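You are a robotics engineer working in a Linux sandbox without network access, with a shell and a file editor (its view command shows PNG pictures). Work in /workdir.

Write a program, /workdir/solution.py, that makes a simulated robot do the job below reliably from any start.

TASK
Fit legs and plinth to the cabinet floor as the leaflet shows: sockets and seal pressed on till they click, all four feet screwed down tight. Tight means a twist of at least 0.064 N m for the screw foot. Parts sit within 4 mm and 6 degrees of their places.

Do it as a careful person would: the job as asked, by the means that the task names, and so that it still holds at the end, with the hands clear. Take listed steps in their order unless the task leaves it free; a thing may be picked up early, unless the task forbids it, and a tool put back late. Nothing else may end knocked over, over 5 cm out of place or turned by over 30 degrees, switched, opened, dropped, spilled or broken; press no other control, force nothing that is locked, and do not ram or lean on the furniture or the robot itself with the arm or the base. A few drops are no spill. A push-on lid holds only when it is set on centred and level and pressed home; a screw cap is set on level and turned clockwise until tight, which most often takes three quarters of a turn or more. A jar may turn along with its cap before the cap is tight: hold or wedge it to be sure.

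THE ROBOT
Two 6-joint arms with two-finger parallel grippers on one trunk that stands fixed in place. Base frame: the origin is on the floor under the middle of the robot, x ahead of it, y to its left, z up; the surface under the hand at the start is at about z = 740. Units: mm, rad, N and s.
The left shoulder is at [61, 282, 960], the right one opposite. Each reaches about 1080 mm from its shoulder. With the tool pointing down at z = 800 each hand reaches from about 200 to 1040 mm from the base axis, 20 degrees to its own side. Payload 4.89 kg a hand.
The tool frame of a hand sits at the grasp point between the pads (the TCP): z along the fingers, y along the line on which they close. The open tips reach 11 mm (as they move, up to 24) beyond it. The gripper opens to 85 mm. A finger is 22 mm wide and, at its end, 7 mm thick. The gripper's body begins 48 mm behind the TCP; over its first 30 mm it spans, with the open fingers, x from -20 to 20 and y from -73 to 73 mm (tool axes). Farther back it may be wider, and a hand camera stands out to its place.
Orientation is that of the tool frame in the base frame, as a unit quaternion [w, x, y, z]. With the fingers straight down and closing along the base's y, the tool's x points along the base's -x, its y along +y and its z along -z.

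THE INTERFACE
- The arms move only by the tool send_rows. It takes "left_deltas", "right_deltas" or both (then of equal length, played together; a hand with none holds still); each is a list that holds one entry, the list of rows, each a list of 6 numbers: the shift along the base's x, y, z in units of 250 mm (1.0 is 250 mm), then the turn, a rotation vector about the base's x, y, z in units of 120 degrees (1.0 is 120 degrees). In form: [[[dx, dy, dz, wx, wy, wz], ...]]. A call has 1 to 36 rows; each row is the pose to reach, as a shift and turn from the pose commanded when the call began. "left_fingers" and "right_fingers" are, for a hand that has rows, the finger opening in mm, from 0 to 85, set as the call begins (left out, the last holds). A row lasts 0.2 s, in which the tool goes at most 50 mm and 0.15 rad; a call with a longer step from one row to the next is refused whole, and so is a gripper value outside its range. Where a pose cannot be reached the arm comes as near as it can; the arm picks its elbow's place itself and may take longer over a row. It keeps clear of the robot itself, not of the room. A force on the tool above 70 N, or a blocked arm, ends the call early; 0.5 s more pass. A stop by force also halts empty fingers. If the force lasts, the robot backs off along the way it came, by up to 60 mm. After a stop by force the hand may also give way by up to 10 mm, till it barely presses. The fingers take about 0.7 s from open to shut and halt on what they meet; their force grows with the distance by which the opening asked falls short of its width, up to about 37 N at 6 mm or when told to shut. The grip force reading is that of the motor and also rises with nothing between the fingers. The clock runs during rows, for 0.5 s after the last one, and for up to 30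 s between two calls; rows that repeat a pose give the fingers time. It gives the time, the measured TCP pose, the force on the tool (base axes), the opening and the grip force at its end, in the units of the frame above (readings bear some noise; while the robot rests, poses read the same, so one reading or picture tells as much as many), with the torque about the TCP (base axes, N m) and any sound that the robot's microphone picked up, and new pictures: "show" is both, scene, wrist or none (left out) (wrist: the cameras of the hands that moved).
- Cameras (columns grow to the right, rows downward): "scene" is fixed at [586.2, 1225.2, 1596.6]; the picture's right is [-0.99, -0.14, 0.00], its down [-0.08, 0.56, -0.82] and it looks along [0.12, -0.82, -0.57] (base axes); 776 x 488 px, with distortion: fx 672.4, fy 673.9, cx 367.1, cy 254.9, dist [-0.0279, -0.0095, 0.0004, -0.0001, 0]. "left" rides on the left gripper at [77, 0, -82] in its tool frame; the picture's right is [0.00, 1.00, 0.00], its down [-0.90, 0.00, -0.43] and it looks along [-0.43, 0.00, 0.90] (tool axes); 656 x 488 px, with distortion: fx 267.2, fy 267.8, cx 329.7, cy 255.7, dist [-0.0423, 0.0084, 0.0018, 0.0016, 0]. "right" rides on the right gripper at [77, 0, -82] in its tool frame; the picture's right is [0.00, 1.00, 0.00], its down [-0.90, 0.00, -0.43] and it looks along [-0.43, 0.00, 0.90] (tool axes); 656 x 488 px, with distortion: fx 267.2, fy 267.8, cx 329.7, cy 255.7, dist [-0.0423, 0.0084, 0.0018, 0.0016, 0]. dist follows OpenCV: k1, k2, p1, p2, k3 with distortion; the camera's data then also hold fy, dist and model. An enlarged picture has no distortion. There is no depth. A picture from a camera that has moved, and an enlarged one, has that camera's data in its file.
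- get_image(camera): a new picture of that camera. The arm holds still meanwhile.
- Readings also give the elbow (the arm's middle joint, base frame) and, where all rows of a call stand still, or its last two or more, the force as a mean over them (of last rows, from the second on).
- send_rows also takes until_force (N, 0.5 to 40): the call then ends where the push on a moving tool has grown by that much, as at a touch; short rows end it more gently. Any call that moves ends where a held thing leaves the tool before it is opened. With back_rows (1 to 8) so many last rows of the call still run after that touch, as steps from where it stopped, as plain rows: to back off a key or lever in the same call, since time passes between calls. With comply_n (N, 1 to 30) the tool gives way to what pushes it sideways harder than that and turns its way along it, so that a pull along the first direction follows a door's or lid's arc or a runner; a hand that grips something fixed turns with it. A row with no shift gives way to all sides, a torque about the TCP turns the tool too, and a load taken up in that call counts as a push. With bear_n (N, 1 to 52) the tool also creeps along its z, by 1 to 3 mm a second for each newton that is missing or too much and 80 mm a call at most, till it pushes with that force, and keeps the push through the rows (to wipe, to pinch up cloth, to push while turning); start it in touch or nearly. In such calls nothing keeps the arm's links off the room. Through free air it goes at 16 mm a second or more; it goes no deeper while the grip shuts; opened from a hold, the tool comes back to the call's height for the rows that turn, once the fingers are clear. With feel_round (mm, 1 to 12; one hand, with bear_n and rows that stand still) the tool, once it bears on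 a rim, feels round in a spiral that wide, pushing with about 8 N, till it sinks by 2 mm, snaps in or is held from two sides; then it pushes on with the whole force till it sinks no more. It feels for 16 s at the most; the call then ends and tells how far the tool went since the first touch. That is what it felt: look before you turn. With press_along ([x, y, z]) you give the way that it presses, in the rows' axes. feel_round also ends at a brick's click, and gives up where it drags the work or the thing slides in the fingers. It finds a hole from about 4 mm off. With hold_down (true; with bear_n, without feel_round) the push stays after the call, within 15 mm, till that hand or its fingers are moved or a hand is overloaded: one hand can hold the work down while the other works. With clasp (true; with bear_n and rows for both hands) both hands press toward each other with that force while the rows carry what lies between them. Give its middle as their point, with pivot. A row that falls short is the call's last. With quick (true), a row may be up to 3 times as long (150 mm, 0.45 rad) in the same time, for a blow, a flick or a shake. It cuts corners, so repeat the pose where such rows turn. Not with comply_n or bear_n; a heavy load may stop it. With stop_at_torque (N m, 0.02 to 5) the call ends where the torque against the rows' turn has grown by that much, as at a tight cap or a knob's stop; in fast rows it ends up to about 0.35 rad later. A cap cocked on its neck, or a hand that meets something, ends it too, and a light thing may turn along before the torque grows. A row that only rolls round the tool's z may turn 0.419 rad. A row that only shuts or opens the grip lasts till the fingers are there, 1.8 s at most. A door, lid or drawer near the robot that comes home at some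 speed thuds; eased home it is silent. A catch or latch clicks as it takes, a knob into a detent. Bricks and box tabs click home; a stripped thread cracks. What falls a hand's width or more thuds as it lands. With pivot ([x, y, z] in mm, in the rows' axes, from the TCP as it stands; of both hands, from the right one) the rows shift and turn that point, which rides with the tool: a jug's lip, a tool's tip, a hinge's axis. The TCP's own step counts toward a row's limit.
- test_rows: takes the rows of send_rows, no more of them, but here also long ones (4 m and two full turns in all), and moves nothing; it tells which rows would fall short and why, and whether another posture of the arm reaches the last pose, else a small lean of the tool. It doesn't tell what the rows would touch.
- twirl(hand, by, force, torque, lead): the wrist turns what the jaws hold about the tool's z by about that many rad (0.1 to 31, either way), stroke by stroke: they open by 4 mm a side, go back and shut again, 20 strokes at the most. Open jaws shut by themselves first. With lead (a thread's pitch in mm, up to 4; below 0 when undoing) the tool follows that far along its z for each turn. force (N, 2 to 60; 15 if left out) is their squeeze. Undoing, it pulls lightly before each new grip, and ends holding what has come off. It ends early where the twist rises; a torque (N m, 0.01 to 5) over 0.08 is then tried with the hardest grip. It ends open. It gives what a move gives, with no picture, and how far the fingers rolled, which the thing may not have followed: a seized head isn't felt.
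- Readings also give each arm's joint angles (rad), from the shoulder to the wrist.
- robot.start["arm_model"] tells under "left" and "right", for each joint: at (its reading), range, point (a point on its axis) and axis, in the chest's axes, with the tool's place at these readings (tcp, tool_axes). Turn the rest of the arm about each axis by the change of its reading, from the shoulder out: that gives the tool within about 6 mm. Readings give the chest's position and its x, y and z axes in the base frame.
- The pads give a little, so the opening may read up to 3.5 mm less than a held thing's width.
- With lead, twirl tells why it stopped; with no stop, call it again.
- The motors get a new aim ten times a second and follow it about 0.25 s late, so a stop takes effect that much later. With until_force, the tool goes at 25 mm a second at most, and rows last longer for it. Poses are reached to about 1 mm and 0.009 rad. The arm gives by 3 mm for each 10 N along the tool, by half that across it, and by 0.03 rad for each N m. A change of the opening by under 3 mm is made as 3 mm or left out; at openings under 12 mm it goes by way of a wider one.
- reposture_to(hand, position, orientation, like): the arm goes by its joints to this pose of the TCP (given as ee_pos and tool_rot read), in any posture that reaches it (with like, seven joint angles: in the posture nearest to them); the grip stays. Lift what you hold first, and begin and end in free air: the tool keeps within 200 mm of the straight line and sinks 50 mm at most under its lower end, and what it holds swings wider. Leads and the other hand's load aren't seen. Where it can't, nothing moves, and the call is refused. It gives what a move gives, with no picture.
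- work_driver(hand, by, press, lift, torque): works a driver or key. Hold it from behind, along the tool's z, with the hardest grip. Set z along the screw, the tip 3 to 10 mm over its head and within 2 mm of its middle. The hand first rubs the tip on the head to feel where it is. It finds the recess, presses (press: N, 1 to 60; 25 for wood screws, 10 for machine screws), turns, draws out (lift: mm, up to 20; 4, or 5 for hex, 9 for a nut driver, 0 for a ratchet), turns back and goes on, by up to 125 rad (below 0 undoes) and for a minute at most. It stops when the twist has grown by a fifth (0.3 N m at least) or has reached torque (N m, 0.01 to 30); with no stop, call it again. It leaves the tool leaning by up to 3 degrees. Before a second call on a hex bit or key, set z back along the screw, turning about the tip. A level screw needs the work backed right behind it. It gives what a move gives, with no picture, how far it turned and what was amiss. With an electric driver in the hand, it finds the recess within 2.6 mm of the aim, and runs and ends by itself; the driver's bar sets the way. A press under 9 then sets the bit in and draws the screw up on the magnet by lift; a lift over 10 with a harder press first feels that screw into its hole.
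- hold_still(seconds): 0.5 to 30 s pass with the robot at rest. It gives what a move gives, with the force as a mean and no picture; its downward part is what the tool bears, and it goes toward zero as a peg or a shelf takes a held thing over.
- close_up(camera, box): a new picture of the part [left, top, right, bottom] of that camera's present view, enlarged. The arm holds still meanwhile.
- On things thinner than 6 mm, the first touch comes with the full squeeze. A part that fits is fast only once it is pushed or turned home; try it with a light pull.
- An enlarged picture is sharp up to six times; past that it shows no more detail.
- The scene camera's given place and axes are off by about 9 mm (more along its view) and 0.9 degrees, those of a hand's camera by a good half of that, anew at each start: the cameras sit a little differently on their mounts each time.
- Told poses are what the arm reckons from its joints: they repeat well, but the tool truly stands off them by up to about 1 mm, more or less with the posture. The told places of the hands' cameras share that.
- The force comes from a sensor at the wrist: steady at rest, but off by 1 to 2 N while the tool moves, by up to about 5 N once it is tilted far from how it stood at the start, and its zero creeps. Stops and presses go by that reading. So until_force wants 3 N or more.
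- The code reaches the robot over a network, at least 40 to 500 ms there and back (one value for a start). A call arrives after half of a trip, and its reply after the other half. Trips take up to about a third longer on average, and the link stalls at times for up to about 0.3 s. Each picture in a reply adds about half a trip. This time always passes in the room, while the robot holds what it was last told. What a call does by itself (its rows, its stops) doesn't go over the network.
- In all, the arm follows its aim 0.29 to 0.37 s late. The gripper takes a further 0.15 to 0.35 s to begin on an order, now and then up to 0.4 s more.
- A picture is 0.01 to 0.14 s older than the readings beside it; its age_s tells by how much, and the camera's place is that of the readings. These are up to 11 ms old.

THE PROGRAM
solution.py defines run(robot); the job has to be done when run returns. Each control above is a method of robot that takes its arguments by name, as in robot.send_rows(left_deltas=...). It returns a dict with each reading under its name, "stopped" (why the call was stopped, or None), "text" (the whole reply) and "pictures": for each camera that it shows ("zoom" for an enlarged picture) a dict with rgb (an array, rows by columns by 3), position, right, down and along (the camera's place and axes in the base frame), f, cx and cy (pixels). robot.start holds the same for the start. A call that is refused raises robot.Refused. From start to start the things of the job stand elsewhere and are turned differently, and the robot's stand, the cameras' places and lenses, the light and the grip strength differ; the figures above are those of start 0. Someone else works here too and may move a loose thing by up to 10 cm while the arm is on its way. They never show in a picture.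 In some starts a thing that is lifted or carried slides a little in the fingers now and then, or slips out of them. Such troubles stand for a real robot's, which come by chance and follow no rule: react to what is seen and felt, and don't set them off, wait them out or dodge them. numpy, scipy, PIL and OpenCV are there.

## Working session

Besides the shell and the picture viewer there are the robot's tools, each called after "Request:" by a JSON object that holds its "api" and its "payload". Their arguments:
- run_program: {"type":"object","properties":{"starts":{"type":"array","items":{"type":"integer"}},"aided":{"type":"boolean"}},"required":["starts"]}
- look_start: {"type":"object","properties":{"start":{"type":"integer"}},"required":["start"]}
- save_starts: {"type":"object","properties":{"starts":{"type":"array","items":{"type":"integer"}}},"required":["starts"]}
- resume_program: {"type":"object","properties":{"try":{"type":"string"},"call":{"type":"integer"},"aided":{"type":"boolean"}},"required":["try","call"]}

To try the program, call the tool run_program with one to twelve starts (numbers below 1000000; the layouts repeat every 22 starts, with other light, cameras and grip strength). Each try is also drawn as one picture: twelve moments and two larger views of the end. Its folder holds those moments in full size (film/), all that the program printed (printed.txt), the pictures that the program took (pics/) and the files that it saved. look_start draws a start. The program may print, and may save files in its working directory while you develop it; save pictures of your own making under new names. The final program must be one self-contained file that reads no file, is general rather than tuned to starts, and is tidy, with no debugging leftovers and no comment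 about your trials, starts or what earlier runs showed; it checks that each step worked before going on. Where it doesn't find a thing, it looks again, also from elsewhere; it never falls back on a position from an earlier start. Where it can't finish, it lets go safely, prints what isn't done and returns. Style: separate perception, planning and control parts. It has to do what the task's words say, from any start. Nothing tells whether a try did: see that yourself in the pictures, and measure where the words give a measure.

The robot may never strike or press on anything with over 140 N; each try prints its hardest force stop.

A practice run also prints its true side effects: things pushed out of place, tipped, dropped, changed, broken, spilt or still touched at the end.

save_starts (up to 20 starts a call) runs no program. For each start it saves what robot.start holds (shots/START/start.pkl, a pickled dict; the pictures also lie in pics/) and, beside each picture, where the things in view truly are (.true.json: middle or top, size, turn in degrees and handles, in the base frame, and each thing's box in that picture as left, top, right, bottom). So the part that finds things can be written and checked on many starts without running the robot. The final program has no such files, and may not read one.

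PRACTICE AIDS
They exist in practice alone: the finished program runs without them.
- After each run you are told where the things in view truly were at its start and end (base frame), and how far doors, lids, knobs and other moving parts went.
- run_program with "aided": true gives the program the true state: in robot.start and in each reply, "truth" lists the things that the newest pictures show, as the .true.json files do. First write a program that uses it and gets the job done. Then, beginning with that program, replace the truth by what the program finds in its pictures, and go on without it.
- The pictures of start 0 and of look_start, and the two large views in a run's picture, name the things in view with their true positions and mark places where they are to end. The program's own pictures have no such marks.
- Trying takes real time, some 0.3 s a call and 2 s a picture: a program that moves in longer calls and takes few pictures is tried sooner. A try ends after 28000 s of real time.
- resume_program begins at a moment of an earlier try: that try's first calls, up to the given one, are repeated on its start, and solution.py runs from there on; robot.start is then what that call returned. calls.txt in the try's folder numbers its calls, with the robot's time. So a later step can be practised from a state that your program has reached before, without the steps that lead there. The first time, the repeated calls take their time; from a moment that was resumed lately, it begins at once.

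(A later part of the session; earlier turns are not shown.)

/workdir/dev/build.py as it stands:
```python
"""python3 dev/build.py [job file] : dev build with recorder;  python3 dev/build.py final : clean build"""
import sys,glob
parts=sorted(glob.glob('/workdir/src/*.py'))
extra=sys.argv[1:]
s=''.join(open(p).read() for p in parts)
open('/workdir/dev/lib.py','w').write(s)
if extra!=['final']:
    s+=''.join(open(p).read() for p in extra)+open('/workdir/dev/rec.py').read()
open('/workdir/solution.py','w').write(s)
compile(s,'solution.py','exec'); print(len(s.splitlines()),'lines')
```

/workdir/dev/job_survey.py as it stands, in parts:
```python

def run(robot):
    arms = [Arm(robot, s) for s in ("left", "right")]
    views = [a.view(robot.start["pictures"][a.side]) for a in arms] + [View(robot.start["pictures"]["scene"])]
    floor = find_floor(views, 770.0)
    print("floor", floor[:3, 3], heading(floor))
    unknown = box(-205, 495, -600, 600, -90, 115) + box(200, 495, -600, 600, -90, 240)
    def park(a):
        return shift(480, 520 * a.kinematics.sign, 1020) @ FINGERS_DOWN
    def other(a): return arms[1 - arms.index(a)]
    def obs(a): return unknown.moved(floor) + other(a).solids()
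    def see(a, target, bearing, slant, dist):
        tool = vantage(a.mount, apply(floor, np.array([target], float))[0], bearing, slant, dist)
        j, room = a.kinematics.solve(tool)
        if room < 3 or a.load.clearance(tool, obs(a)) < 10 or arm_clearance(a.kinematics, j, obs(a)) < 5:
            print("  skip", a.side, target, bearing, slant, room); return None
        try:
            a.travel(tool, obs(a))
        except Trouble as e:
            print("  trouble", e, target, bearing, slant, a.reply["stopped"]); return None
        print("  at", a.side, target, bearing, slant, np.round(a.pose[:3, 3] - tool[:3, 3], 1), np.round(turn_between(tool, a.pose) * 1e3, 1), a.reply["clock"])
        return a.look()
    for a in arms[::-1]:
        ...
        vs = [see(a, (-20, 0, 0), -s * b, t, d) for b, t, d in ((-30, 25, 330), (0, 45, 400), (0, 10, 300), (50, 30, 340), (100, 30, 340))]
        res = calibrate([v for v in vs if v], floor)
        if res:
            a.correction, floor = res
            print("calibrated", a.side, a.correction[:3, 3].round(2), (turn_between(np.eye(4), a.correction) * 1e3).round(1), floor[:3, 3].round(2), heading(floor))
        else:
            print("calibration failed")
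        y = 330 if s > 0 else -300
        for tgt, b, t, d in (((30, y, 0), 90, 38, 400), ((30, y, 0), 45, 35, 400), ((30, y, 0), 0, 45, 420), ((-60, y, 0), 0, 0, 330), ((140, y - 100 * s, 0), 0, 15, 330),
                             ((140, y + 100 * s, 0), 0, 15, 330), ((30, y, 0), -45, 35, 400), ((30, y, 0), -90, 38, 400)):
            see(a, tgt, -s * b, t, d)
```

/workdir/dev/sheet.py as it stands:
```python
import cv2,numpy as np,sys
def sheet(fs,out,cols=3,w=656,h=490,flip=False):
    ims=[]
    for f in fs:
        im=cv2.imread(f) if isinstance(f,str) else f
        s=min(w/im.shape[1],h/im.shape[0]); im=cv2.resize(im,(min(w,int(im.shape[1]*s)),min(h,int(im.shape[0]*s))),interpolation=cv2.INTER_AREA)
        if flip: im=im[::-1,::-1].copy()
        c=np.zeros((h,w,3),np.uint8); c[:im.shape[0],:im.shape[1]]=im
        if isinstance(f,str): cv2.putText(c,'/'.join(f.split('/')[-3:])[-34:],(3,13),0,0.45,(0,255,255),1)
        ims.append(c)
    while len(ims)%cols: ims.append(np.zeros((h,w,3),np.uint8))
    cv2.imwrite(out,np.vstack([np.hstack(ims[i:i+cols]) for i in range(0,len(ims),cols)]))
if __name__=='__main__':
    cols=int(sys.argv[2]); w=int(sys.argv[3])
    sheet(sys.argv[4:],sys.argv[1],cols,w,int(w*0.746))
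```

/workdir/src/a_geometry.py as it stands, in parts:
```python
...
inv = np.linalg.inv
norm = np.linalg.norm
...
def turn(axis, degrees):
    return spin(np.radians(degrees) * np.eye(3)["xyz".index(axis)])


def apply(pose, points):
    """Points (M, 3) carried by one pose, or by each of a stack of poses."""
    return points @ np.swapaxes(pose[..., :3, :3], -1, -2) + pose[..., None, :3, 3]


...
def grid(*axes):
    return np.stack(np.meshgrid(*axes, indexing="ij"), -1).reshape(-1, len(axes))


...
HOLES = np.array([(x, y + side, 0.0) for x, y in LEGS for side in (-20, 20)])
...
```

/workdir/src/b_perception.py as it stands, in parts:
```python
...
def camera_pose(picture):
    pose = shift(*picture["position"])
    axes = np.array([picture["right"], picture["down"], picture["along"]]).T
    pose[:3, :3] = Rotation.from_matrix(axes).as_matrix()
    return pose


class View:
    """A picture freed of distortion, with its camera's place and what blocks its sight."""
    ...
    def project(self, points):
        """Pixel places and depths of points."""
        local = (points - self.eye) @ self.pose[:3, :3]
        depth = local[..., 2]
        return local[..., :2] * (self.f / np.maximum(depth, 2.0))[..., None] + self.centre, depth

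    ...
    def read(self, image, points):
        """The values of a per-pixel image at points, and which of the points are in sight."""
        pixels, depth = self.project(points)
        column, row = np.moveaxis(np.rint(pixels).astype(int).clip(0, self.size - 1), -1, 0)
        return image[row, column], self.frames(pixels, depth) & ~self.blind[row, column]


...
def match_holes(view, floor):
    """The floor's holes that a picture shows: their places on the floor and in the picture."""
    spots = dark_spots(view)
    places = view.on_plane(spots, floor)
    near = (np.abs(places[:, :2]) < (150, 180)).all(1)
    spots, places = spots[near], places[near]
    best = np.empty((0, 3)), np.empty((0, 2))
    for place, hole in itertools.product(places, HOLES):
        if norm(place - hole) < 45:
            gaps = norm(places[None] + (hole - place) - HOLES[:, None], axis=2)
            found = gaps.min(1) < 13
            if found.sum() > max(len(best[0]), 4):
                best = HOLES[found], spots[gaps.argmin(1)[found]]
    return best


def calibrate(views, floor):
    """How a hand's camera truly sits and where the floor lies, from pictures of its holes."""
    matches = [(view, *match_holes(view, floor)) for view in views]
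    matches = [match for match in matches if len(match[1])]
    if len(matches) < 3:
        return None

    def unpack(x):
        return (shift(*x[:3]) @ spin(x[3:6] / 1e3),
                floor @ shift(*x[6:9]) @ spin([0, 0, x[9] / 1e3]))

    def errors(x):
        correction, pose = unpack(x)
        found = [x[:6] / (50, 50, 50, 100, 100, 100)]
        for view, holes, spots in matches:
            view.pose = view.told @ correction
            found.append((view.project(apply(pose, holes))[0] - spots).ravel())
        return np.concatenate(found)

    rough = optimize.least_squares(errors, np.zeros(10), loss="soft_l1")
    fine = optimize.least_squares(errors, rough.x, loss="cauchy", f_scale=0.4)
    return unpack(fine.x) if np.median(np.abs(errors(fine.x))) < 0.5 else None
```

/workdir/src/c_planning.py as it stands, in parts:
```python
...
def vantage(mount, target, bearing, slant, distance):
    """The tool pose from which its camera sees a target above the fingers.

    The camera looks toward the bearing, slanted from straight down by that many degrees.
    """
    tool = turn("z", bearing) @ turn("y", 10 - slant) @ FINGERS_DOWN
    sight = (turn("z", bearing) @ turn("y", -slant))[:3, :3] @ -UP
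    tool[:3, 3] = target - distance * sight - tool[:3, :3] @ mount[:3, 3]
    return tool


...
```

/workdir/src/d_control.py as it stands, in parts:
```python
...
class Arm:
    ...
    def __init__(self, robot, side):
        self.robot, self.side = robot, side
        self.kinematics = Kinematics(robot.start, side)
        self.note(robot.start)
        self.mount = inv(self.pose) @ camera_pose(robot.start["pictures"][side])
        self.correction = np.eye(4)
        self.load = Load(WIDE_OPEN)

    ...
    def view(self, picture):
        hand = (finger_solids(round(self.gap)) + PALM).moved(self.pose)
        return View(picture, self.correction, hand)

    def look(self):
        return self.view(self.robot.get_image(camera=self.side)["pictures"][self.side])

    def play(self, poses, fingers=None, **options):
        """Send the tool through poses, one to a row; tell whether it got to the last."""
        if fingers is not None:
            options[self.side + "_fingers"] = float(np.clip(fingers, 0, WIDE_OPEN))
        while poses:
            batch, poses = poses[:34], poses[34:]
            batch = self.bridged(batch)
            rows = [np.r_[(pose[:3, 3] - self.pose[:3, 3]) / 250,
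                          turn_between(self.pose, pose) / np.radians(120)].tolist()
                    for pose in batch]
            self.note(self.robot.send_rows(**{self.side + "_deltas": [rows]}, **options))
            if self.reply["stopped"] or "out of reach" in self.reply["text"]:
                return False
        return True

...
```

```bash
cd /workdir && python3 dev/sheet.py /tmp/s.png 4 490 $(ls runs/012_start14/pics/*.png | tail -15) && ls runs/012_start14
```

```text
calls.txt
film
film.png
log.pkl
pics
printed.txt
solution.py
```

View /tmp/s.png

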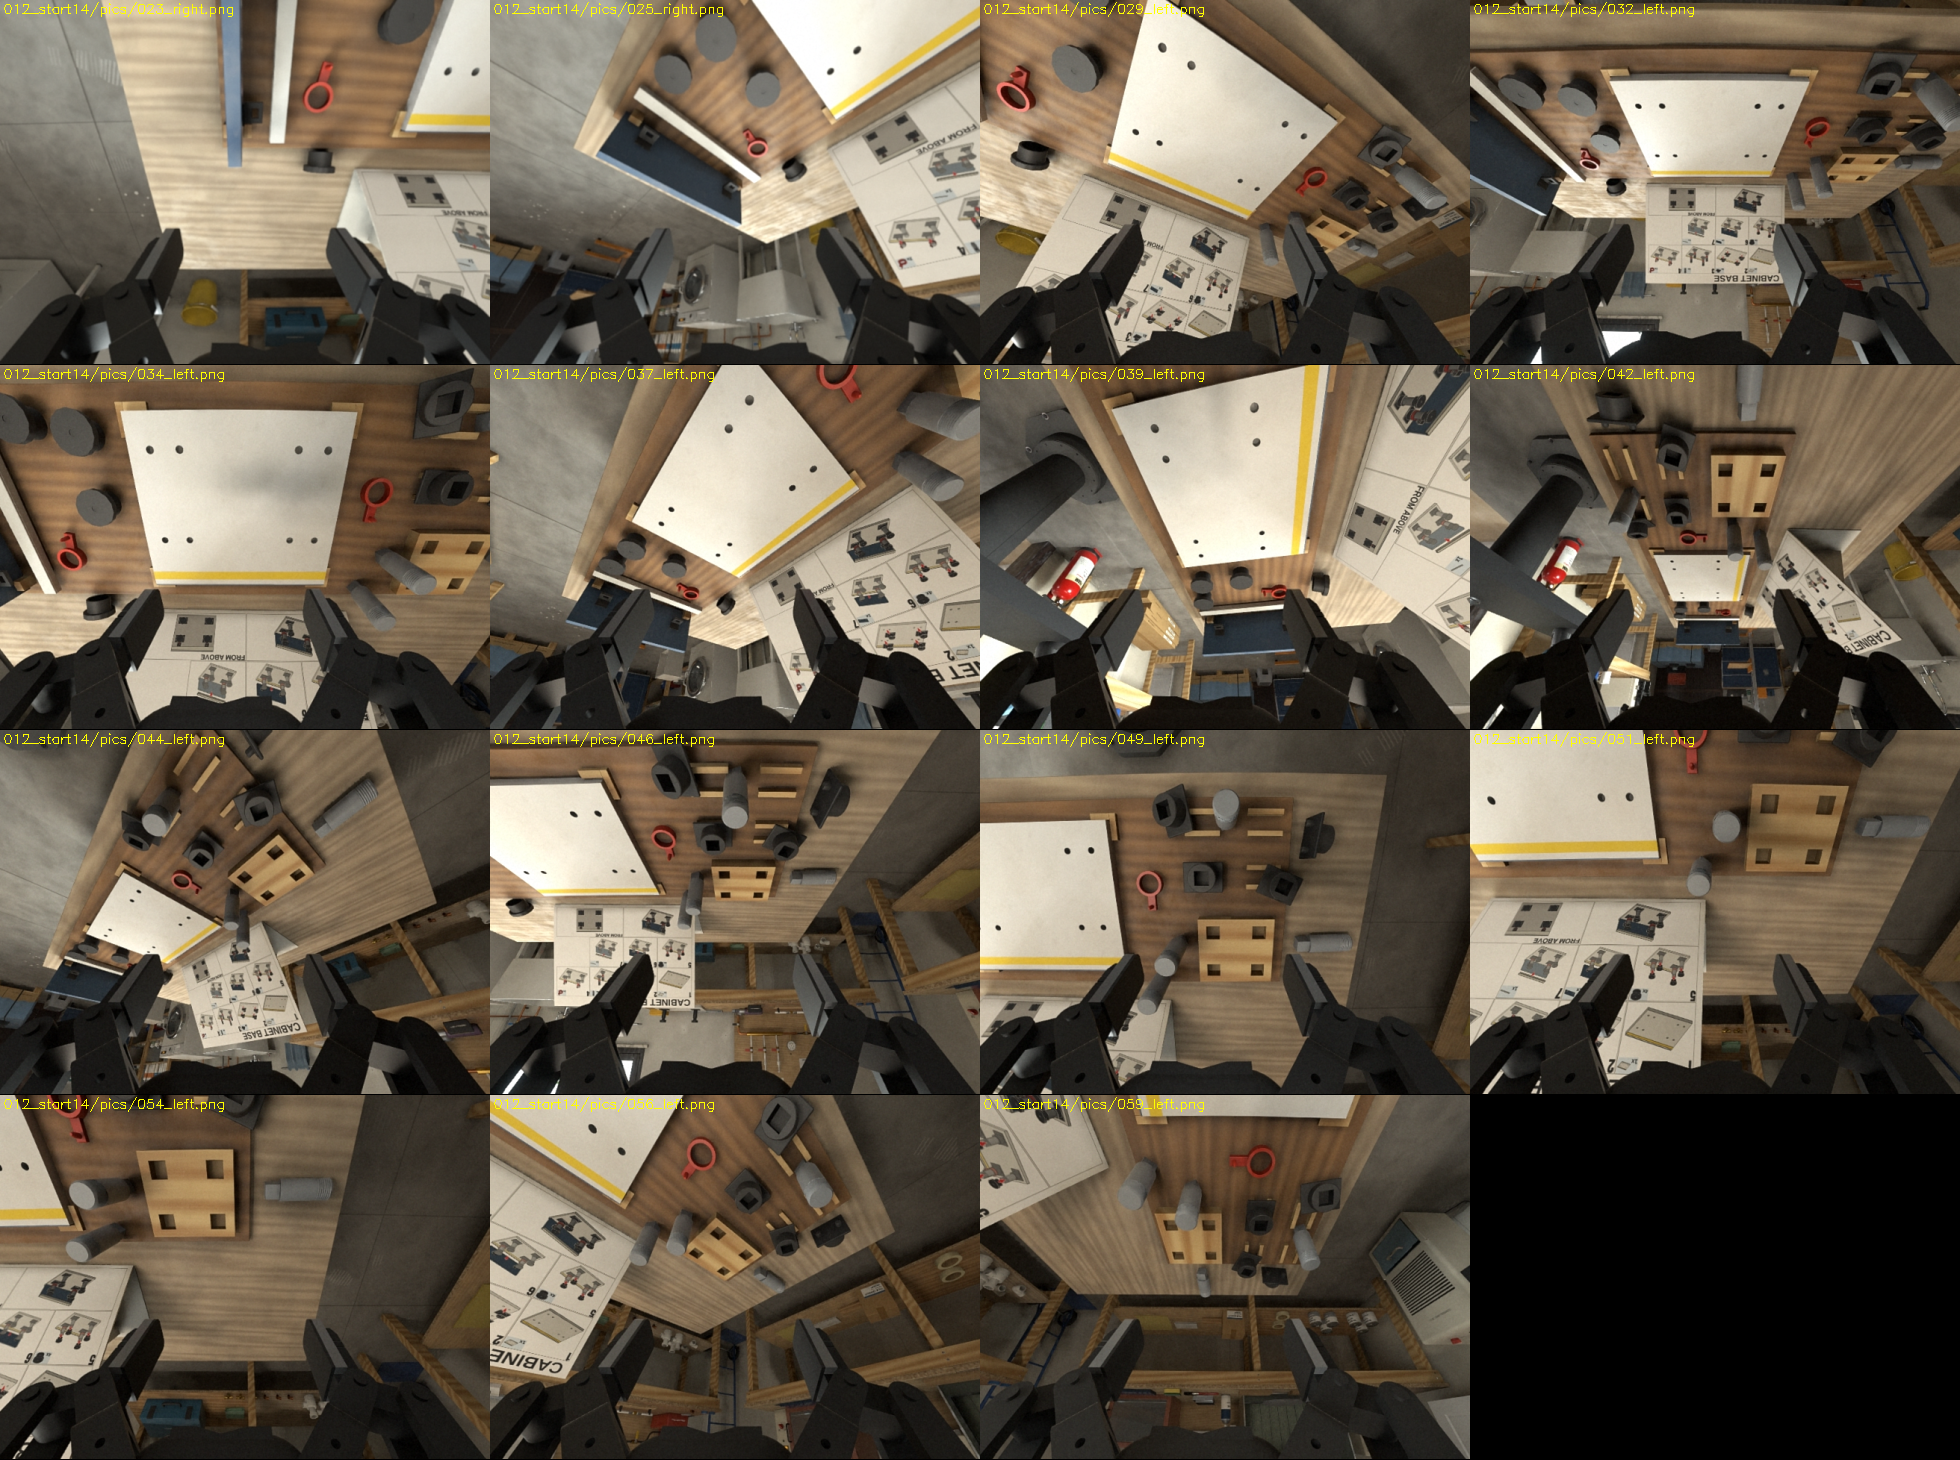

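```bash
cd /workdir && python3 - <<'E'
p='src/c_planning.py'
s=open(p).read()
s=s.replace('turn("y", 10 - slant)','turn("y", 17 - slant)')
open(p,'w').write(s)
p='src/d_control.py'
s=open(p).read()
s=s.replace('''        self.mount = inv(self.pose) @ camera_pose(robot.start["pictures"][side])
''','''        self.sample = View(robot.start["pictures"][side])
        self.mount = inv(self.pose) @ self.sample.told
''')
s=s.replace('''    def play(self, poses''','''    def zoom(self, points):
        """An enlarged picture that frames these points."""
        self.sample.pose = self.pose @ self.mount @ self.correction
        size = self.sample.size
        pixels = self.sample.project(points)[0].clip(0, size)
        half = np.clip(((np.ptp(pixels, axis=0) + 16) / size).max(), 1 / 6, 0.98) * size / 2
        middle = np.clip((pixels.min(0) + pixels.max(0)) / 2, half, size - half)
        frame = [int(value) for value in (*(middle - half), *(middle + half))]
        return self.view(self.robot.close_up(camera=self.side, box=frame)["pictures"]["zoom"])

    def play(self, poses''')
open(p,'w').write(s)
p='src/b_perception.py'
s=open(p).read()
a=s.index("    best = np.empty((0, 3)), np.empty((0, 2))")
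b=s.index("def calibrate")
s=s[:a]+'''    best = np.empty((0, 3)), np.empty((0, 2))
    for angle, place, hole in itertools.product((0, -7, 7, -14, 14), places, HOLES):
        if norm(place - hole) < 60:
            holes = apply(turn("z", angle), HOLES - hole) + place
            gaps = norm(places[None] - holes[:, None], axis=2)
            found = gaps.min(1) < 13
            if found.sum() > max(len(best[0]), 4):
                best = HOLES[found], spots[gaps.argmin(1)[found]]
    return best


'''+s[b:]
s=s.replace("near = (np.abs(places[:, :2]) < (150, 180)).all(1)","near = (np.abs(places[:, :2]) < (150, 190)).all(1)")
open(p,'w').write(s)
p='dev/job_survey.py'
s=open(p).read()
s=s.replace("def run(robot):","import builtins\n_f = open('dev.txt', 'w')\ndef print(*a): builtins.print(*a, file=_f, flush=True)\ndef run(robot):")
s=s.replace("def see(a, target, bearing, slant, dist):","def see(a, target, bearing, slant, dist, zoom=None):")
s=s.replace("        return a.look()","        return a.look() if zoom is None else a.zoom(zoom)")
a=s.index("        for tgt, b, t, d in")
s=s[:a]+'''        for tgt, b, t, d in (((30, y, 0), 90, 35, 400), ((30, y, 0), 45, 35, 400), ((30, y, 0), 0, 40, 420), ((-60, y, 0), 0, 5, 340), ((150, y - 120 * s, 0), 0, 28, 340),
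                             ((150, y + 100 * s, 0), 0, 22, 340), ((30, y, 0), -60, 35, 400)):
            see(a, tgt, -s * b, t, d)
        import pickle as pk
        things = {}
        for _, _, r in robot.log:
            for t in r.get("truth", []): things[t["name"], tuple(np.round(np.array(t["centre"]) / 8))] = t
        mine = [t for t in things.values() if (t["centre"][1] - floor[1, 3]) * s > 0 and t["name"] not in ("plinth board", "plinth seal", "leg kit board")]
        mine.sort(key=lambda t: -(t["tilt"] if t["tilt"] != 90 else 20) - np.random.rand() * 25)
        for t in mine[:3 if s > 0 else 2]:
            c = np.array(t["centre"], float)
            for b in (-40, 40):
                see(a, apply(inv(floor), c[None])[0], b, 35, 290, c + grid(*[(-45, 45)] * 3))
'''
open(p,'w').write(s)
E
python3 dev/build.py dev/job_survey.py
```

```text
866 lines
```

Request:
{"api": "run_program", "payload": {"starts": [22,23,24,25,26,27,28,29,30,31,35,36], "aided": true}}

```text
start 22: the program ran to its end; ended at 103 s after 68 calls; force stops 0; side effects: none; picture: runs/013_start22/film.png
truly, at the start (base frame, mm): leg tube middle [856.0, 477.0, 756.0], turned -177.0 degrees; leg tube middle [974.0, 470.0, 756.0], turned 163.0 degrees; leg tube middle [807.0, 232.0, 802.0], turned -71.0 degrees; leg tube middle [929.0, 188.0, 802.0], turned -38.0 degrees; plinth clip middle [778.0, 178.0, 764.0], turned -90.0 degrees; plinth clip middle [948.0, -314.0, 764.0], turned 45.0 degrees; plinth board middle [795.0, -434.0, 813.0], turned 180.0 degrees; leg socket middle [670.0, 370.0, 774.0], turned -90.0 degrees; screw foot middle [690.0, -238.0, 769.0], turned -90.0 degrees; leg socket middle [648.0, 267.0, 774.0], turned -167.0 degrees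; screw foot middle [690.0, -324.0, 769.0], turned -90.0 degrees; leg socket middle [773.0, 308.0, 774.0], turned 131.0 degrees; screw foot middle [785.0, -238.0, 769.0], turned -90.0 degrees; leg socket middle [678.0, 181.0, 772.0], turned 71.0 degrees; screw foot middle [765.0, -324.0, 769.0], turned 165.0 degrees; plinth seal middle [795.0, -385.0, 766.0], turned 0.0 degrees
truly, at the end (base frame, mm): leg tube middle [856.0, 477.0, 756.0], turned -177.0 degrees; leg tube middle [974.0, 470.0, 756.0], turned 163.0 degrees; leg tube middle [807.0, 232.0, 802.0], turned -71.0 degrees; leg tube middle [929.0, 188.0, 802.0], turned -38.0 degrees; plinth clip middle [778.0, 178.0, 764.0], turned -90.0 degrees; plinth clip middle [948.0, -314.0, 764.0], turned 45.0 degrees; plinth board middle [795.0, -434.0, 813.0], turned 180.0 degrees; leg socket middle [670.0, 370.0, 774.0], turned -90.0 degrees; screw foot middle [690.0, -238.0, 769.0], turned -90.0 degrees; leg socket middle [648.0, 267.0, 774.0], turned -167.0 degrees; screw foot middle [690.0, -324.0, 769.0], turned -90.0 degrees; leg socket middle [773.0, 308.0, 774.0], turned 131.0 degrees; screw foot middle [785.0, -238.0, 769.0], turned -90.0 degrees; leg socket middle [678.0, 181.0, 772.0], turned 71.0 degrees; screw foot middle [765.0, -324.0, 769.0], turned 165.0 degrees; plinth seal middle [795.0, -385.0, 766.0], turned 0.0 degrees

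start 23: the program ran to its end; ended at 113 s after 68 calls; force stops 0; side effects: none; picture: runs/013_start23/film.png
truly, at the start (base frame, mm): leg tube middle [641.0, 287.0, 802.0], turned -66.0 degrees; leg tube middle [921.0, 465.0, 805.0], turned -90.0 degrees; leg tube middle [758.0, 329.0, 802.0], turned -91.0 degrees; leg tube middle [972.0, 577.0, 756.0], turned 173.0 degrees; plinth clip middle [778.0, 278.0, 764.0], turned -90.0 degrees; plinth clip middle [965.0, -184.0, 763.0], turned 102.0 degrees; plinth board middle [795.0, -334.0, 813.0], turned 180.0 degrees; leg socket middle [670.0, 470.0, 774.0], turned -90.0 degrees; screw foot middle [690.0, -138.0, 769.0], turned -90.0 degrees; leg socket middle [670.0, 370.0, 774.0], turned -90.0 degrees; screw foot middle [631.0, -215.0, 769.0], turned 161.0 degrees; leg socket middle [778.0, 417.0, 774.0], turned 167.0 degrees; screw foot middle [869.0, -190.0, 769.0], turned -9.0 degrees; leg socket middle [949.0, 312.0, 772.0], turned -109.0 degrees; screw foot middle [792.0, -165.0, 769.0], turned -92.0 degrees; plinth seal middle [795.0, -285.0, 766.0], turned 0.0 degrees
truly, at the end (base frame, mm): leg tube middle [641.0, 287.0, 802.0], turned -66.0 degrees; leg tube middle [921.0, 465.0, 805.0], turned -90.0 degrees; leg tube middle [758.0, 329.0, 802.0], turned -91.0 degrees; leg tube middle [972.0, 577.0, 756.0], turned 173.0 degrees; plinth clip middle [778.0, 278.0, 764.0], turned -90.0 degrees; plinth clip middle [965.0, -184.0, 763.0], turned 102.0 degrees; plinth board middle [795.0, -334.0, 813.0], turned 180.0 degrees; leg socket middle [670.0, 470.0, 774.0], turned -90.0 degrees; screw foot middle [690.0, -138.0, 769.0], turned -90.0 degrees; leg socket middle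 [670.0, 370.0, 774.0], turned -90.0 degrees; screw foot middle [631.0, -215.0, 769.0], turned 161.0 degrees; leg socket middle [778.0, 417.0, 774.0], turned 167.0 degrees; screw foot middle [869.0, -190.0, 769.0], turned -9.0 degrees; leg socket middle [949.0, 312.0, 772.0], turned -109.0 degrees; screw foot middle [792.0, -165.0, 769.0], turned -92.0 degrees; plinth seal middle [795.0, -285.0, 766.0], turned 0.0 degrees

start 24: the program ran to its end; ended at 88 s after 56 calls; force stops 0; side effects: none; picture: runs/013_start24/film.png
truly, at the start (base frame, mm): leg tube middle [858.0, 354.0, 802.0], turned 35.0 degrees; leg tube middle [1030.0, 538.0, 756.0], turned 95.0 degrees; leg tube middle [916.0, 366.0, 802.0], turned -151.0 degrees; leg tube middle [1024.0, 411.0, 756.0], turned 83.0 degrees; plinth clip middle [682.0, 392.0, 764.0], turned -82.0 degrees; plinth clip middle [977.0, -74.0, 758.0], turned -163.0 degrees; plinth board middle [795.0, -234.0, 813.0], turned 180.0 degrees; leg socket middle [646.0, 588.0, 774.0], turned 158.0 degrees; screw foot middle [654.0, -36.0, 769.0], turned 113.0 degrees; leg socket middle [670.0, 470.0, 774.0], turned -90.0 degrees; screw foot middle [655.0, -122.0, 769.0], turned -34.0 degrees; leg socket middle [758.0, 556.0, 774.0], turned 95.0 degrees; screw foot middle [785.0, -38.0, 769.0], turned -90.0 degrees; leg socket middle [780.0, 462.0, 774.0], turned 152.0 degrees; screw foot middle [853.0, -122.0, 769.0], turned -72.0 degrees; plinth seal middle [795.0, -185.0, 766.0], turned 0.0 degrees
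truly, at the end (base frame, mm): leg tube middle [858.0, 354.0, 802.0], turned 35.0 degrees; leg tube middle [1030.0, 538.0, 756.0], turned 95.0 degrees; leg tube middle [916.0, 366.0, 802.0], turned -151.0 degrees; leg tube middle [1024.0, 411.0, 756.0], turned 83.0 degrees; plinth clip middle [682.0, 392.0, 764.0], turned -82.0 degrees; plinth clip middle [977.0, -74.0, 758.0], turned -163.0 degrees; plinth board middle [795.0, -234.0, 813.0], turned 180.0 degrees; leg socket middle [646.0, 588.0, 774.0], turned 158.0 degrees; screw foot middle [654.0, -36.0, 769.0], turned 113.0 degrees; leg socket middle [670.0, 470.0, 774.0], turned -90.0 degrees; screw foot middle [655.0, -122.0, 769.0], turned -34.0 degrees; leg socket middle [758.0, 556.0, 774.0], turned 95.0 degrees; screw foot middle [785.0, -38.0, 769.0], turned -90.0 degrees; leg socket middle [780.0, 462.0, 774.0], turned 152.0 degrees; screw foot middle [853.0, -122.0, 769.0], turned -72.0 degrees; plinth seal middle [795.0, -185.0, 766.0], turned 0.0 degrees

start 25: the program ran to its end; ended at 89 s after 64 calls; force stops 0; side effects: none; picture: runs/013_start25/film.png
truly, at the start (base frame, mm): leg tube middle [657.0, 268.0, 802.0], turned 102.0 degrees; leg tube middle [1019.0, 319.0, 756.0], turned 93.0 degrees; leg tube middle [948.0, 261.0, 802.0], turned 59.0 degrees; leg tube middle [884.0, 309.0, 802.0], turned 149.0 degrees; plinth clip middle [778.0, 278.0, 764.0], turned -90.0 degrees; plinth clip middle [968.0, -226.0, 762.0], turned 97.0 degrees; plinth board middle [795.0, -334.0, 813.0], turned 180.0 degrees; leg socket middle [670.0, 470.0, 774.0], turned -90.0 degrees; screw foot middle [987.0, -45.0, 763.0], turned -87.0 degrees; leg socket middle [654.0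, 325.0, 772.0], turned 13.0 degrees; screw foot middle [690.0, -224.0, 769.0], turned -90.0 degrees; leg socket middle [738.0, 535.0, 760.0], turned 171.0 degrees; screw foot middle [785.0, -138.0, 769.0], turned -90.0 degrees; leg socket middle [770.0, 400.0, 774.0], turned -161.0 degrees; screw foot middle [873.0, -155.0, 769.0], turned 100.0 degrees; plinth seal middle [795.0, -285.0, 766.0], turned 0.0 degrees
truly, at the end (base frame, mm): leg tube middle [657.0, 268.0, 802.0], turned 102.0 degrees; leg tube middle [1019.0, 319.0, 756.0], turned 93.0 degrees; leg tube middle [948.0, 261.0, 802.0], turned 59.0 degrees; leg tube middle [884.0, 309.0, 802.0], turned 149.0 degrees; plinth clip middle [778.0, 278.0, 764.0], turned -90.0 degrees; plinth clip middle [968.0, -226.0, 762.0], turned 97.0 degrees; plinth board middle [795.0, -334.0, 813.0], turned 180.0 degrees; leg socket middle [670.0, 470.0, 774.0], turned -90.0 degrees; screw foot middle [987.0, -45.0, 763.0], turned -87.0 degrees; leg socket middle [654.0, 325.0, 772.0], turned 13.0 degrees; screw foot middle [690.0, -224.0, 769.0], turned -90.0 degrees; leg socket middle [738.0, 535.0, 760.0], turned 171.0 degrees; screw foot middle [785.0, -138.0, 769.0], turned -90.0 degrees; leg socket middle [770.0, 400.0, 774.0], turned -161.0 degrees; screw foot middle [873.0, -155.0, 769.0], turned 100.0 degrees; plinth seal middle [795.0, -285.0, 766.0], turned 0.0 degrees

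start 26: the program ran to its end; ended at 104 s after 64 calls; force stops 0; side effects: none; picture: runs/013_start26/film.png
truly, at the start (base frame, mm): leg tube middle [812.0, 354.0, 802.0], turned -2.0 degrees; leg tube middle [1018.0, 301.0, 756.0], turned 88.0 degrees; leg tube middle [745.0, 326.0, 802.0], turned -154.0 degrees; leg tube middle [927.0, 207.0, 802.0], turned -163.0 degrees; plinth clip middle [845.0, 164.0, 764.0], turned 107.0 degrees; plinth clip middle [883.0, -227.0, 764.0], turned 65.0 degrees; plinth board middle [795.0, -434.0, 813.0], turned 180.0 degrees; leg socket middle [724.0, 173.0, 772.0], turned 74.0 degrees; screw foot middle [690.0, -238.0, 769.0], turned -90.0 degrees; leg socket middle [627.0, 267.0, 766.0], turned 124.0 degrees; screw foot middle [690.0, -324.0, 769.0], turned -90.0 degrees; leg socket middle [729.0, 431.0, 766.0], turned -136.0 degrees; screw foot middle [785.0, -238.0, 769.0], turned -90.0 degrees; leg socket middle [606.0, 416.0, 760.0], turned -101.0 degrees; screw foot middle [785.0, -324.0, 769.0], turned -90.0 degrees; plinth seal middle [795.0, -385.0, 766.0], turned 0.0 degrees
truly, at the end (base frame, mm): leg tube middle [812.0, 354.0, 802.0], turned -2.0 degrees; leg tube middle [1018.0, 301.0, 756.0], turned 88.0 degrees; leg tube middle [745.0, 326.0, 802.0], turned -154.0 degrees; leg tube middle [927.0, 207.0, 802.0], turned -163.0 degrees; plinth clip middle [845.0, 164.0, 764.0], turned 107.0 degrees; plinth clip middle [883.0, -227.0, 764.0], turned 65.0 degrees; plinth board middle [795.0, -434.0, 813.0], turned 180.0 degrees; leg socket middle [724.0, 173.0, 772.0], turned 74.0 degrees; screw foot middle [690.0, -238.0, 769.0], turned -90.0 degrees; leg socket middle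 [627.0, 267.0, 766.0], turned 124.0 degrees; screw foot middle [690.0, -324.0, 769.0], turned -90.0 degrees; leg socket middle [729.0, 431.0, 766.0], turned -136.0 degrees; screw foot middle [785.0, -238.0, 769.0], turned -90.0 degrees; leg socket middle [606.0, 416.0, 760.0], turned -101.0 degrees; screw foot middle [785.0, -324.0, 769.0], turned -90.0 degrees; plinth seal middle [795.0, -385.0, 766.0], turned 0.0 degrees

start 27: the program ran to its end; ended at 99 s after 60 calls; force stops 0; side effects: none; picture: runs/013_start27/film.png
truly, at the start (base frame, mm): leg tube middle [826.0, 473.0, 756.0], turned -175.0 degrees; leg tube middle [1020.0, 369.0, 756.0], turned 103.0 degrees; leg tube middle [906.0, 470.0, 756.0], turned 1.0 degrees; leg tube middle [1036.0, 308.0, 756.0], turned -96.0 degrees; plinth clip middle [828.0, 164.0, 764.0], turned -74.0 degrees; plinth clip middle [880.0, -313.0, 764.0], turned -14.0 degrees; plinth board middle [795.0, -434.0, 813.0], turned 180.0 degrees; leg socket middle [714.0, 183.0, 772.0], turned -167.0 degrees; screw foot middle [690.0, -238.0, 769.0], turned -90.0 degrees; leg socket middle [670.0, 270.0, 774.0], turned -90.0 degrees; screw foot middle [639.0, -318.0, 769.0], turned -76.0 degrees; leg socket middle [959.0, 174.0, 772.0], turned 87.0 degrees; screw foot middle [785.0, -238.0, 769.0], turned -90.0 degrees; leg socket middle [768.0, 280.0, 774.0], turned -169.0 degrees; screw foot middle [785.0, -324.0, 769.0], turned -90.0 degrees; plinth seal middle [795.0, -385.0, 766.0], turned 0.0 degrees
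truly, at the end (base frame, mm): leg tube middle [826.0, 473.0, 756.0], turned -175.0 degrees; leg tube middle [1020.0, 369.0, 756.0], turned 103.0 degrees; leg tube middle [906.0, 470.0, 756.0], turned 1.0 degrees; leg tube middle [1036.0, 308.0, 756.0], turned -96.0 degrees; plinth clip middle [828.0, 164.0, 764.0], turned -74.0 degrees; plinth clip middle [880.0, -313.0, 764.0], turned -14.0 degrees; plinth board middle [795.0, -434.0, 813.0], turned 180.0 degrees; leg socket middle [714.0, 183.0, 772.0], turned -167.0 degrees; screw foot middle [690.0, -238.0, 769.0], turned -90.0 degrees; leg socket middle [670.0, 270.0, 774.0], turned -90.0 degrees; screw foot middle [639.0, -318.0, 769.0], turned -76.0 degrees; leg socket middle [959.0, 174.0, 772.0], turned 87.0 degrees; screw foot middle [785.0, -238.0, 769.0], turned -90.0 degrees; leg socket middle [768.0, 280.0, 774.0], turned -169.0 degrees; screw foot middle [785.0, -324.0, 769.0], turned -90.0 degrees; plinth seal middle [795.0, -385.0, 766.0], turned 0.0 degrees

start 28: the program ran to its end; ended at 80 s after 56 calls; force stops 0; side effects: none; picture: runs/013_start28/film.png
truly, at the start (base frame, mm): leg tube middle [849.0, 454.0, 802.0], turned -8.0 degrees; leg tube middle [876.0, 366.0, 802.0], turned -167.0 degrees; leg tube middle [802.0, 608.0, 802.0], turned -74.0 degrees; leg tube middle [844.0, 504.0, 802.0], turned 101.0 degrees; plinth clip middle [797.0, 388.0, 764.0], turned 114.0 degrees; plinth clip middle [949.0, -80.0, 764.0], turned 101.0 degrees; plinth board middle [845.0, -234.0, 813.0], turned 180.0 degrees; leg socket middle [721.0, 637.0, 760.0], turned -9.0 degrees; screw foot middle [740.0, -38.0, 769.0], turned -90.0 degrees; leg socket middle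 [658.0, 533.0, 765.0], turned -146.0 degrees; screw foot middle [740.0, -124.0, 769.0], turned -90.0 degrees; leg socket middle [974.0, 376.0, 772.0], turned -45.0 degrees; screw foot middle [835.0, -38.0, 769.0], turned -90.0 degrees; leg socket middle [704.0, 367.0, 772.0], turned 11.0 degrees; screw foot middle [835.0, -124.0, 769.0], turned -90.0 degrees; plinth seal middle [845.0, -185.0, 766.0], turned 0.0 degrees
truly, at the end (base frame, mm): leg tube middle [849.0, 454.0, 802.0], turned -8.0 degrees; leg tube middle [876.0, 366.0, 802.0], turned -167.0 degrees; leg tube middle [802.0, 608.0, 802.0], turned -74.0 degrees; leg tube middle [844.0, 504.0, 802.0], turned 101.0 degrees; plinth clip middle [797.0, 388.0, 764.0], turned 114.0 degrees; plinth clip middle [949.0, -80.0, 764.0], turned 101.0 degrees; plinth board middle [845.0, -234.0, 813.0], turned 180.0 degrees; leg socket middle [721.0, 637.0, 760.0], turned -9.0 degrees; screw foot middle [740.0, -38.0, 769.0], turned -90.0 degrees; leg socket middle [658.0, 533.0, 765.0], turned -146.0 degrees; screw foot middle [740.0, -124.0, 769.0], turned -90.0 degrees; leg socket middle [974.0, 376.0, 772.0], turned -45.0 degrees; screw foot middle [835.0, -38.0, 769.0], turned -90.0 degrees; leg socket middle [704.0, 367.0, 772.0], turned 11.0 degrees; screw foot middle [835.0, -124.0, 769.0], turned -90.0 degrees; plinth seal middle [845.0, -185.0, 766.0], turned 0.0 degrees

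start 29: the program ran to its end; ended at 99 s after 64 calls; force stops 0; side effects: none; picture: runs/013_start29/film.png
truly, at the start (base frame, mm): leg tube middle [791.0, 404.0, 802.0], turned 3.0 degrees; leg tube middle [839.0, 581.0, 756.0], turned -8.0 degrees; leg tube middle [731.0, 417.0, 802.0], turned -22.0 degrees; leg tube middle [1029.0, 437.0, 756.0], turned 89.0 degrees; plinth clip middle [806.0, 294.0, 764.0], turned -28.0 degrees; plinth clip middle [975.0, -138.0, 759.0], turned 180.0 degrees; plinth board middle [795.0, -334.0, 813.0], turned 180.0 degrees; leg socket middle [670.0, 470.0, 774.0], turned -90.0 degrees; screw foot middle [690.0, -138.0, 769.0], turned -90.0 degrees; leg socket middle [648.0, 287.0, 772.0], turned 164.0 degrees; screw foot middle [658.0, -226.0, 769.0], turned -91.0 degrees; leg socket middle [743.0, 509.0, 772.0], turned -154.0 degrees; screw foot middle [843.0, -137.0, 769.0], turned 140.0 degrees; leg socket middle [920.0, 311.0, 772.0], turned 102.0 degrees; screw foot middle [785.0, -224.0, 769.0], turned -90.0 degrees; plinth seal middle [795.0, -285.0, 766.0], turned 0.0 degrees
truly, at the end (base frame, mm): leg tube middle [791.0, 404.0, 802.0], turned 3.0 degrees; leg tube middle [839.0, 581.0, 756.0], turned -8.0 degrees; leg tube middle [731.0, 417.0, 802.0], turned -22.0 degrees; leg tube middle [1029.0, 437.0, 756.0], turned 89.0 degrees; plinth clip middle [806.0, 294.0, 764.0], turned -28.0 degrees; plinth clip middle [975.0, -138.0, 759.0], turned 180.0 degrees; plinth board middle [795.0, -334.0, 813.0], turned 180.0 degrees; leg socket middle [670.0, 470.0, 774.0], turned -90.0 degrees; screw foot middle [690.0, -138.0, 769.0], turned -90.0 degrees; leg socket middle [648.0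, 287.0, 772.0], turned 164.0 degrees; screw foot middle [658.0, -226.0, 769.0], turned -91.0 degrees; leg socket middle [743.0, 509.0, 772.0], turned -154.0 degrees; screw foot middle [843.0, -137.0, 769.0], turned 140.0 degrees; leg socket middle [920.0, 311.0, 772.0], turned 102.0 degrees; screw foot middle [785.0, -224.0, 769.0], turned -90.0 degrees; plinth seal middle [795.0, -285.0, 766.0], turned 0.0 degrees

start 30: the program ran to its end; ended at 112 s after 60 calls; force stops 0; side effects: none; picture: runs/013_start30/film.png
truly, at the start (base frame, mm): leg tube middle [929.0, 334.0, 802.0], turned 75.0 degrees; leg tube middle [1014.0, 411.0, 756.0], turned -87.0 degrees; leg tube middle [1017.0, 221.0, 756.0], turned 90.0 degrees; leg tube middle [846.0, 575.0, 756.0], turned -177.0 degrees; plinth clip middle [836.0, 303.0, 764.0], turned 135.0 degrees; plinth clip middle [977.0, -129.0, 758.0], turned -179.0 degrees; plinth board middle [825.0, -374.0, 809.0], turned -15.0 degrees; leg socket middle [670.0, 470.0, 774.0], turned -90.0 degrees; screw foot middle [690.0, -138.0, 769.0], turned -90.0 degrees; leg socket middle [674.0, 311.0, 772.0], turned -163.0 degrees; screw foot middle [690.0, -224.0, 769.0], turned -90.0 degrees; leg socket middle [752.0, 521.0, 766.0], turned -102.0 degrees; screw foot middle [879.0, -220.0, 769.0], turned -24.0 degrees; leg socket middle [755.0, 370.0, 774.0], turned -90.0 degrees; screw foot middle [785.0, -224.0, 769.0], turned -90.0 degrees; plinth seal middle [795.0, -285.0, 766.0], turned 0.0 degrees
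truly, at the end (base frame, mm): leg tube middle [929.0, 334.0, 802.0], turned 75.0 degrees; leg tube middle [1014.0, 411.0, 756.0], turned -87.0 degrees; leg tube middle [1017.0, 221.0, 756.0], turned 90.0 degrees; leg tube middle [846.0, 575.0, 756.0], turned -177.0 degrees; plinth clip middle [836.0, 303.0, 764.0], turned 135.0 degrees; plinth clip middle [977.0, -129.0, 758.0], turned -179.0 degrees; plinth board middle [825.0, -374.0, 809.0], turned -15.0 degrees; leg socket middle [670.0, 470.0, 774.0], turned -90.0 degrees; screw foot middle [690.0, -138.0, 769.0], turned -90.0 degrees; leg socket middle [674.0, 311.0, 772.0], turned -163.0 degrees; screw foot middle [690.0, -224.0, 769.0], turned -90.0 degrees; leg socket middle [752.0, 521.0, 766.0], turned -102.0 degrees; screw foot middle [879.0, -220.0, 769.0], turned -24.0 degrees; leg socket middle [755.0, 370.0, 774.0], turned -90.0 degrees; screw foot middle [785.0, -224.0, 769.0], turned -90.0 degrees; plinth seal middle [795.0, -285.0, 766.0], turned 0.0 degrees

start 31: the program ran to its end; ended at 100 s after 68 calls; force stops 0; side effects: none; picture: runs/013_start31/film.png
truly, at the start (base frame, mm): leg tube middle [828.0, 481.0, 756.0], turned -179.0 degrees; leg tube middle [987.0, 226.0, 802.0], turned -57.0 degrees; leg tube middle [998.0, 486.0, 756.0], turned -3.0 degrees; leg tube middle [939.0, 157.0, 802.0], turned 41.0 degrees; plinth clip middle [750.0, 172.0, 764.0], turned 122.0 degrees; plinth clip middle [985.0, -321.0, 764.0], turned 171.0 degrees; plinth board middle [845.0, -434.0, 813.0], turned -180.0 degrees; leg socket middle [663.0, 407.0, 760.0], turned 65.0 degrees; screw foot middle [740.0, -238.0, 769.0], turned -90.0 degrees; leg socket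 middle [720.0, 270.0, 774.0], turned -90.0 degrees; screw foot middle [740.0, -324.0, 769.0], turned -90.0 degrees; leg socket middle [764.0, 372.0, 772.0], turned 90.0 degrees; screw foot middle [836.0, -253.0, 769.0], turned 99.0 degrees; leg socket middle [815.0, 261.0, 774.0], turned -31.0 degrees; screw foot middle [835.0, -324.0, 769.0], turned -90.0 degrees; plinth seal middle [845.0, -385.0, 766.0], turned 0.0 degrees
truly, at the end (base frame, mm): leg tube middle [828.0, 481.0, 756.0], turned -179.0 degrees; leg tube middle [987.0, 226.0, 802.0], turned -57.0 degrees; leg tube middle [998.0, 486.0, 756.0], turned -3.0 degrees; leg tube middle [939.0, 157.0, 802.0], turned 41.0 degrees; plinth clip middle [750.0, 172.0, 764.0], turned 122.0 degrees; plinth clip middle [985.0, -321.0, 764.0], turned 171.0 degrees; plinth board middle [845.0, -434.0, 813.0], turned -180.0 degrees; leg socket middle [663.0, 407.0, 760.0], turned 65.0 degrees; screw foot middle [740.0, -238.0, 769.0], turned -90.0 degrees; leg socket middle [720.0, 270.0, 774.0], turned -90.0 degrees; screw foot middle [740.0, -324.0, 769.0], turned -90.0 degrees; leg socket middle [764.0, 372.0, 772.0], turned 90.0 degrees; screw foot middle [836.0, -253.0, 769.0], turned 99.0 degrees; leg socket middle [815.0, 261.0, 774.0], turned -31.0 degrees; screw foot middle [835.0, -324.0, 769.0], turned -90.0 degrees; plinth seal middle [845.0, -385.0, 766.0], turned 0.0 degrees

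start 35: the program ran to its end; ended at 96 s after 64 calls; force stops 0; side effects: none; picture: runs/013_start35/film.png
truly, at the start (base frame, mm): leg tube middle [774.0, 474.0, 756.0], turned -2.0 degrees; leg tube middle [703.0, 301.0, 802.0], turned 134.0 degrees; leg tube middle [638.0, 238.0, 802.0], turned -65.0 degrees; leg tube middle [660.0, 171.0, 802.0], turned 43.0 degrees; plinth clip middle [619.0, -84.0, 759.0], turned 160.0 degrees; plinth clip middle [942.0, -250.0, 764.0], turned -136.0 degrees; plinth board middle [795.0, -434.0, 813.0], turned 180.0 degrees; leg socket middle [677.0, 416.0, 767.0], turned -97.0 degrees; screw foot middle [690.0, -238.0, 769.0], turned -90.0 degrees; leg socket middle [751.0, 172.0, 772.0], turned 92.0 degrees; screw foot middle [690.0, -324.0, 769.0], turned -90.0 degrees; leg socket middle [778.0, 256.0, 774.0], turned -23.0 degrees; screw foot middle [843.0, -235.0, 769.0], turned 72.0 degrees; leg socket middle [936.0, 173.0, 772.0], turned -160.0 degrees; screw foot middle [785.0, -324.0, 769.0], turned -90.0 degrees; plinth seal middle [795.0, -385.0, 766.0], turned 0.0 degrees
truly, at the end (base frame, mm): leg tube middle [774.0, 474.0, 756.0], turned -2.0 degrees; leg tube middle [703.0, 301.0, 802.0], turned 134.0 degrees; leg tube middle [638.0, 238.0, 802.0], turned -65.0 degrees; leg tube middle [660.0, 171.0, 802.0], turned 43.0 degrees; plinth clip middle [619.0, -84.0, 759.0], turned 160.0 degrees; plinth clip middle [942.0, -250.0, 764.0], turned -136.0 degrees; plinth board middle [795.0, -434.0, 813.0], turned 180.0 degrees; leg socket middle [677.0, 416.0, 767.0], turned -97.0 degrees; screw foot middle [690.0, -238.0, 769.0], turned -90.0 degrees; leg socket middle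 [751.0, 172.0, 772.0], turned 92.0 degrees; screw foot middle [690.0, -324.0, 769.0], turned -90.0 degrees; leg socket middle [778.0, 256.0, 774.0], turned -23.0 degrees; leg socket middle [936.0, 173.0, 772.0], turned -160.0 degrees; screw foot middle [785.0, -324.0, 769.0], turned -90.0 degrees; plinth seal middle [795.0, -385.0, 766.0], turned 0.0 degrees

start 36: the program ran to its end; ended at 97 s after 68 calls; force stops 0; side effects: none; picture: runs/013_start36/film.png
truly, at the start (base frame, mm): leg tube middle [940.0, 288.0, 802.0], turned -38.0 degrees; leg tube middle [876.0, 587.0, 756.0], turned 2.0 degrees; leg tube middle [667.0, 408.0, 802.0], turned 108.0 degrees; leg tube middle [873.0, 322.0, 802.0], turned 21.0 degrees; plinth clip middle [778.0, 278.0, 764.0], turned -90.0 degrees; plinth clip middle [865.0, -225.0, 764.0], turned 79.0 degrees; plinth board middle [795.0, -334.0, 813.0], turned 180.0 degrees; leg socket middle [693.0, 550.0, 764.0], turned -6.0 degrees; screw foot middle [690.0, -138.0, 769.0], turned -90.0 degrees; leg socket middle [656.0, 326.0, 772.0], turned 12.0 degrees; screw foot middle [674.0, -216.0, 769.0], turned -112.0 degrees; leg socket middle [768.0, 497.0, 774.0], turned 68.0 degrees; screw foot middle [785.0, -138.0, 769.0], turned -90.0 degrees; leg socket middle [755.0, 370.0, 774.0], turned -90.0 degrees; screw foot middle [980.0, -208.0, 764.0], turned 1.0 degrees; plinth seal middle [795.0, -285.0, 766.0], turned 0.0 degrees
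truly, at the end (base frame, mm): leg tube middle [940.0, 288.0, 802.0], turned -38.0 degrees; leg tube middle [876.0, 587.0, 756.0], turned 2.0 degrees; leg tube middle [667.0, 408.0, 802.0], turned 108.0 degrees; leg tube middle [873.0, 322.0, 802.0], turned 21.0 degrees; plinth clip middle [778.0, 278.0, 764.0], turned -90.0 degrees; plinth clip middle [865.0, -225.0, 764.0], turned 79.0 degrees; plinth board middle [795.0, -334.0, 813.0], turned 180.0 degrees; leg socket middle [693.0, 550.0, 764.0], turned -6.0 degrees; screw foot middle [690.0, -138.0, 769.0], turned -90.0 degrees; leg socket middle [656.0, 326.0, 772.0], turned 12.0 degrees; screw foot middle [674.0, -216.0, 769.0], turned -112.0 degrees; leg socket middle [768.0, 497.0, 774.0], turned 68.0 degrees; screw foot middle [785.0, -138.0, 769.0], turned -90.0 degrees; leg socket middle [755.0, 370.0, 774.0], turned -90.0 degrees; screw foot middle [980.0, -208.0, 764.0], turned 1.0 degrees; plinth seal middle [795.0, -285.0, 766.0], turned 0.0 degrees
```

```bash
cd /workdir; for d in $(ls -d runs/013*); do echo $d $(grep -c skip $d/dev.txt) $(grep -E "trouble|failed|Error|dev\]" $d/dev.txt); done
```

```text
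runs/013_start22 1 [dev] real 110 s (robot 108, cpu 2), sim 102 s, calls 68, pictures 36
runs/013_start23 1 [dev] real 114 s (robot 113, cpu 2), sim 112 s, calls 68, pictures 36
runs/013_start24 7 [dev] real 93 s (robot 92, cpu 2), sim 88 s, calls 56, pictures 30
runs/013_start25 3 [dev] real 98 s (robot 97, cpu 2), sim 89 s, calls 64, pictures 34
runs/013_start26 3 [dev] real 109 s (robot 108, cpu 2), sim 103 s, calls 64, pictures 34
runs/013_start27 5 [dev] real 105 s (robot 103, cpu 2), sim 98 s, calls 60, pictures 32
runs/013_start28 7 calibration failed [dev] real 85 s (robot 84, cpu 2), sim 80 s, calls 56, pictures 30
runs/013_start29 3 [dev] real 99 s (robot 97, cpu 2), sim 99 s, calls 64, pictures 34
runs/013_start30 5 [dev] real 106 s (robot 104, cpu 2), sim 111 s, calls 60, pictures 32
runs/013_start31 1 [dev] real 106 s (robot 104, cpu 2), sim 100 s, calls 68, pictures 36
runs/013_start35 3 [dev] real 99 s (robot 98, cpu 2), sim 96 s, calls 64, pictures 34
runs/013_start36 1 [dev] real 101 s (robot 100, cpu 2), sim 97 s, calls 68, pictures 36
```

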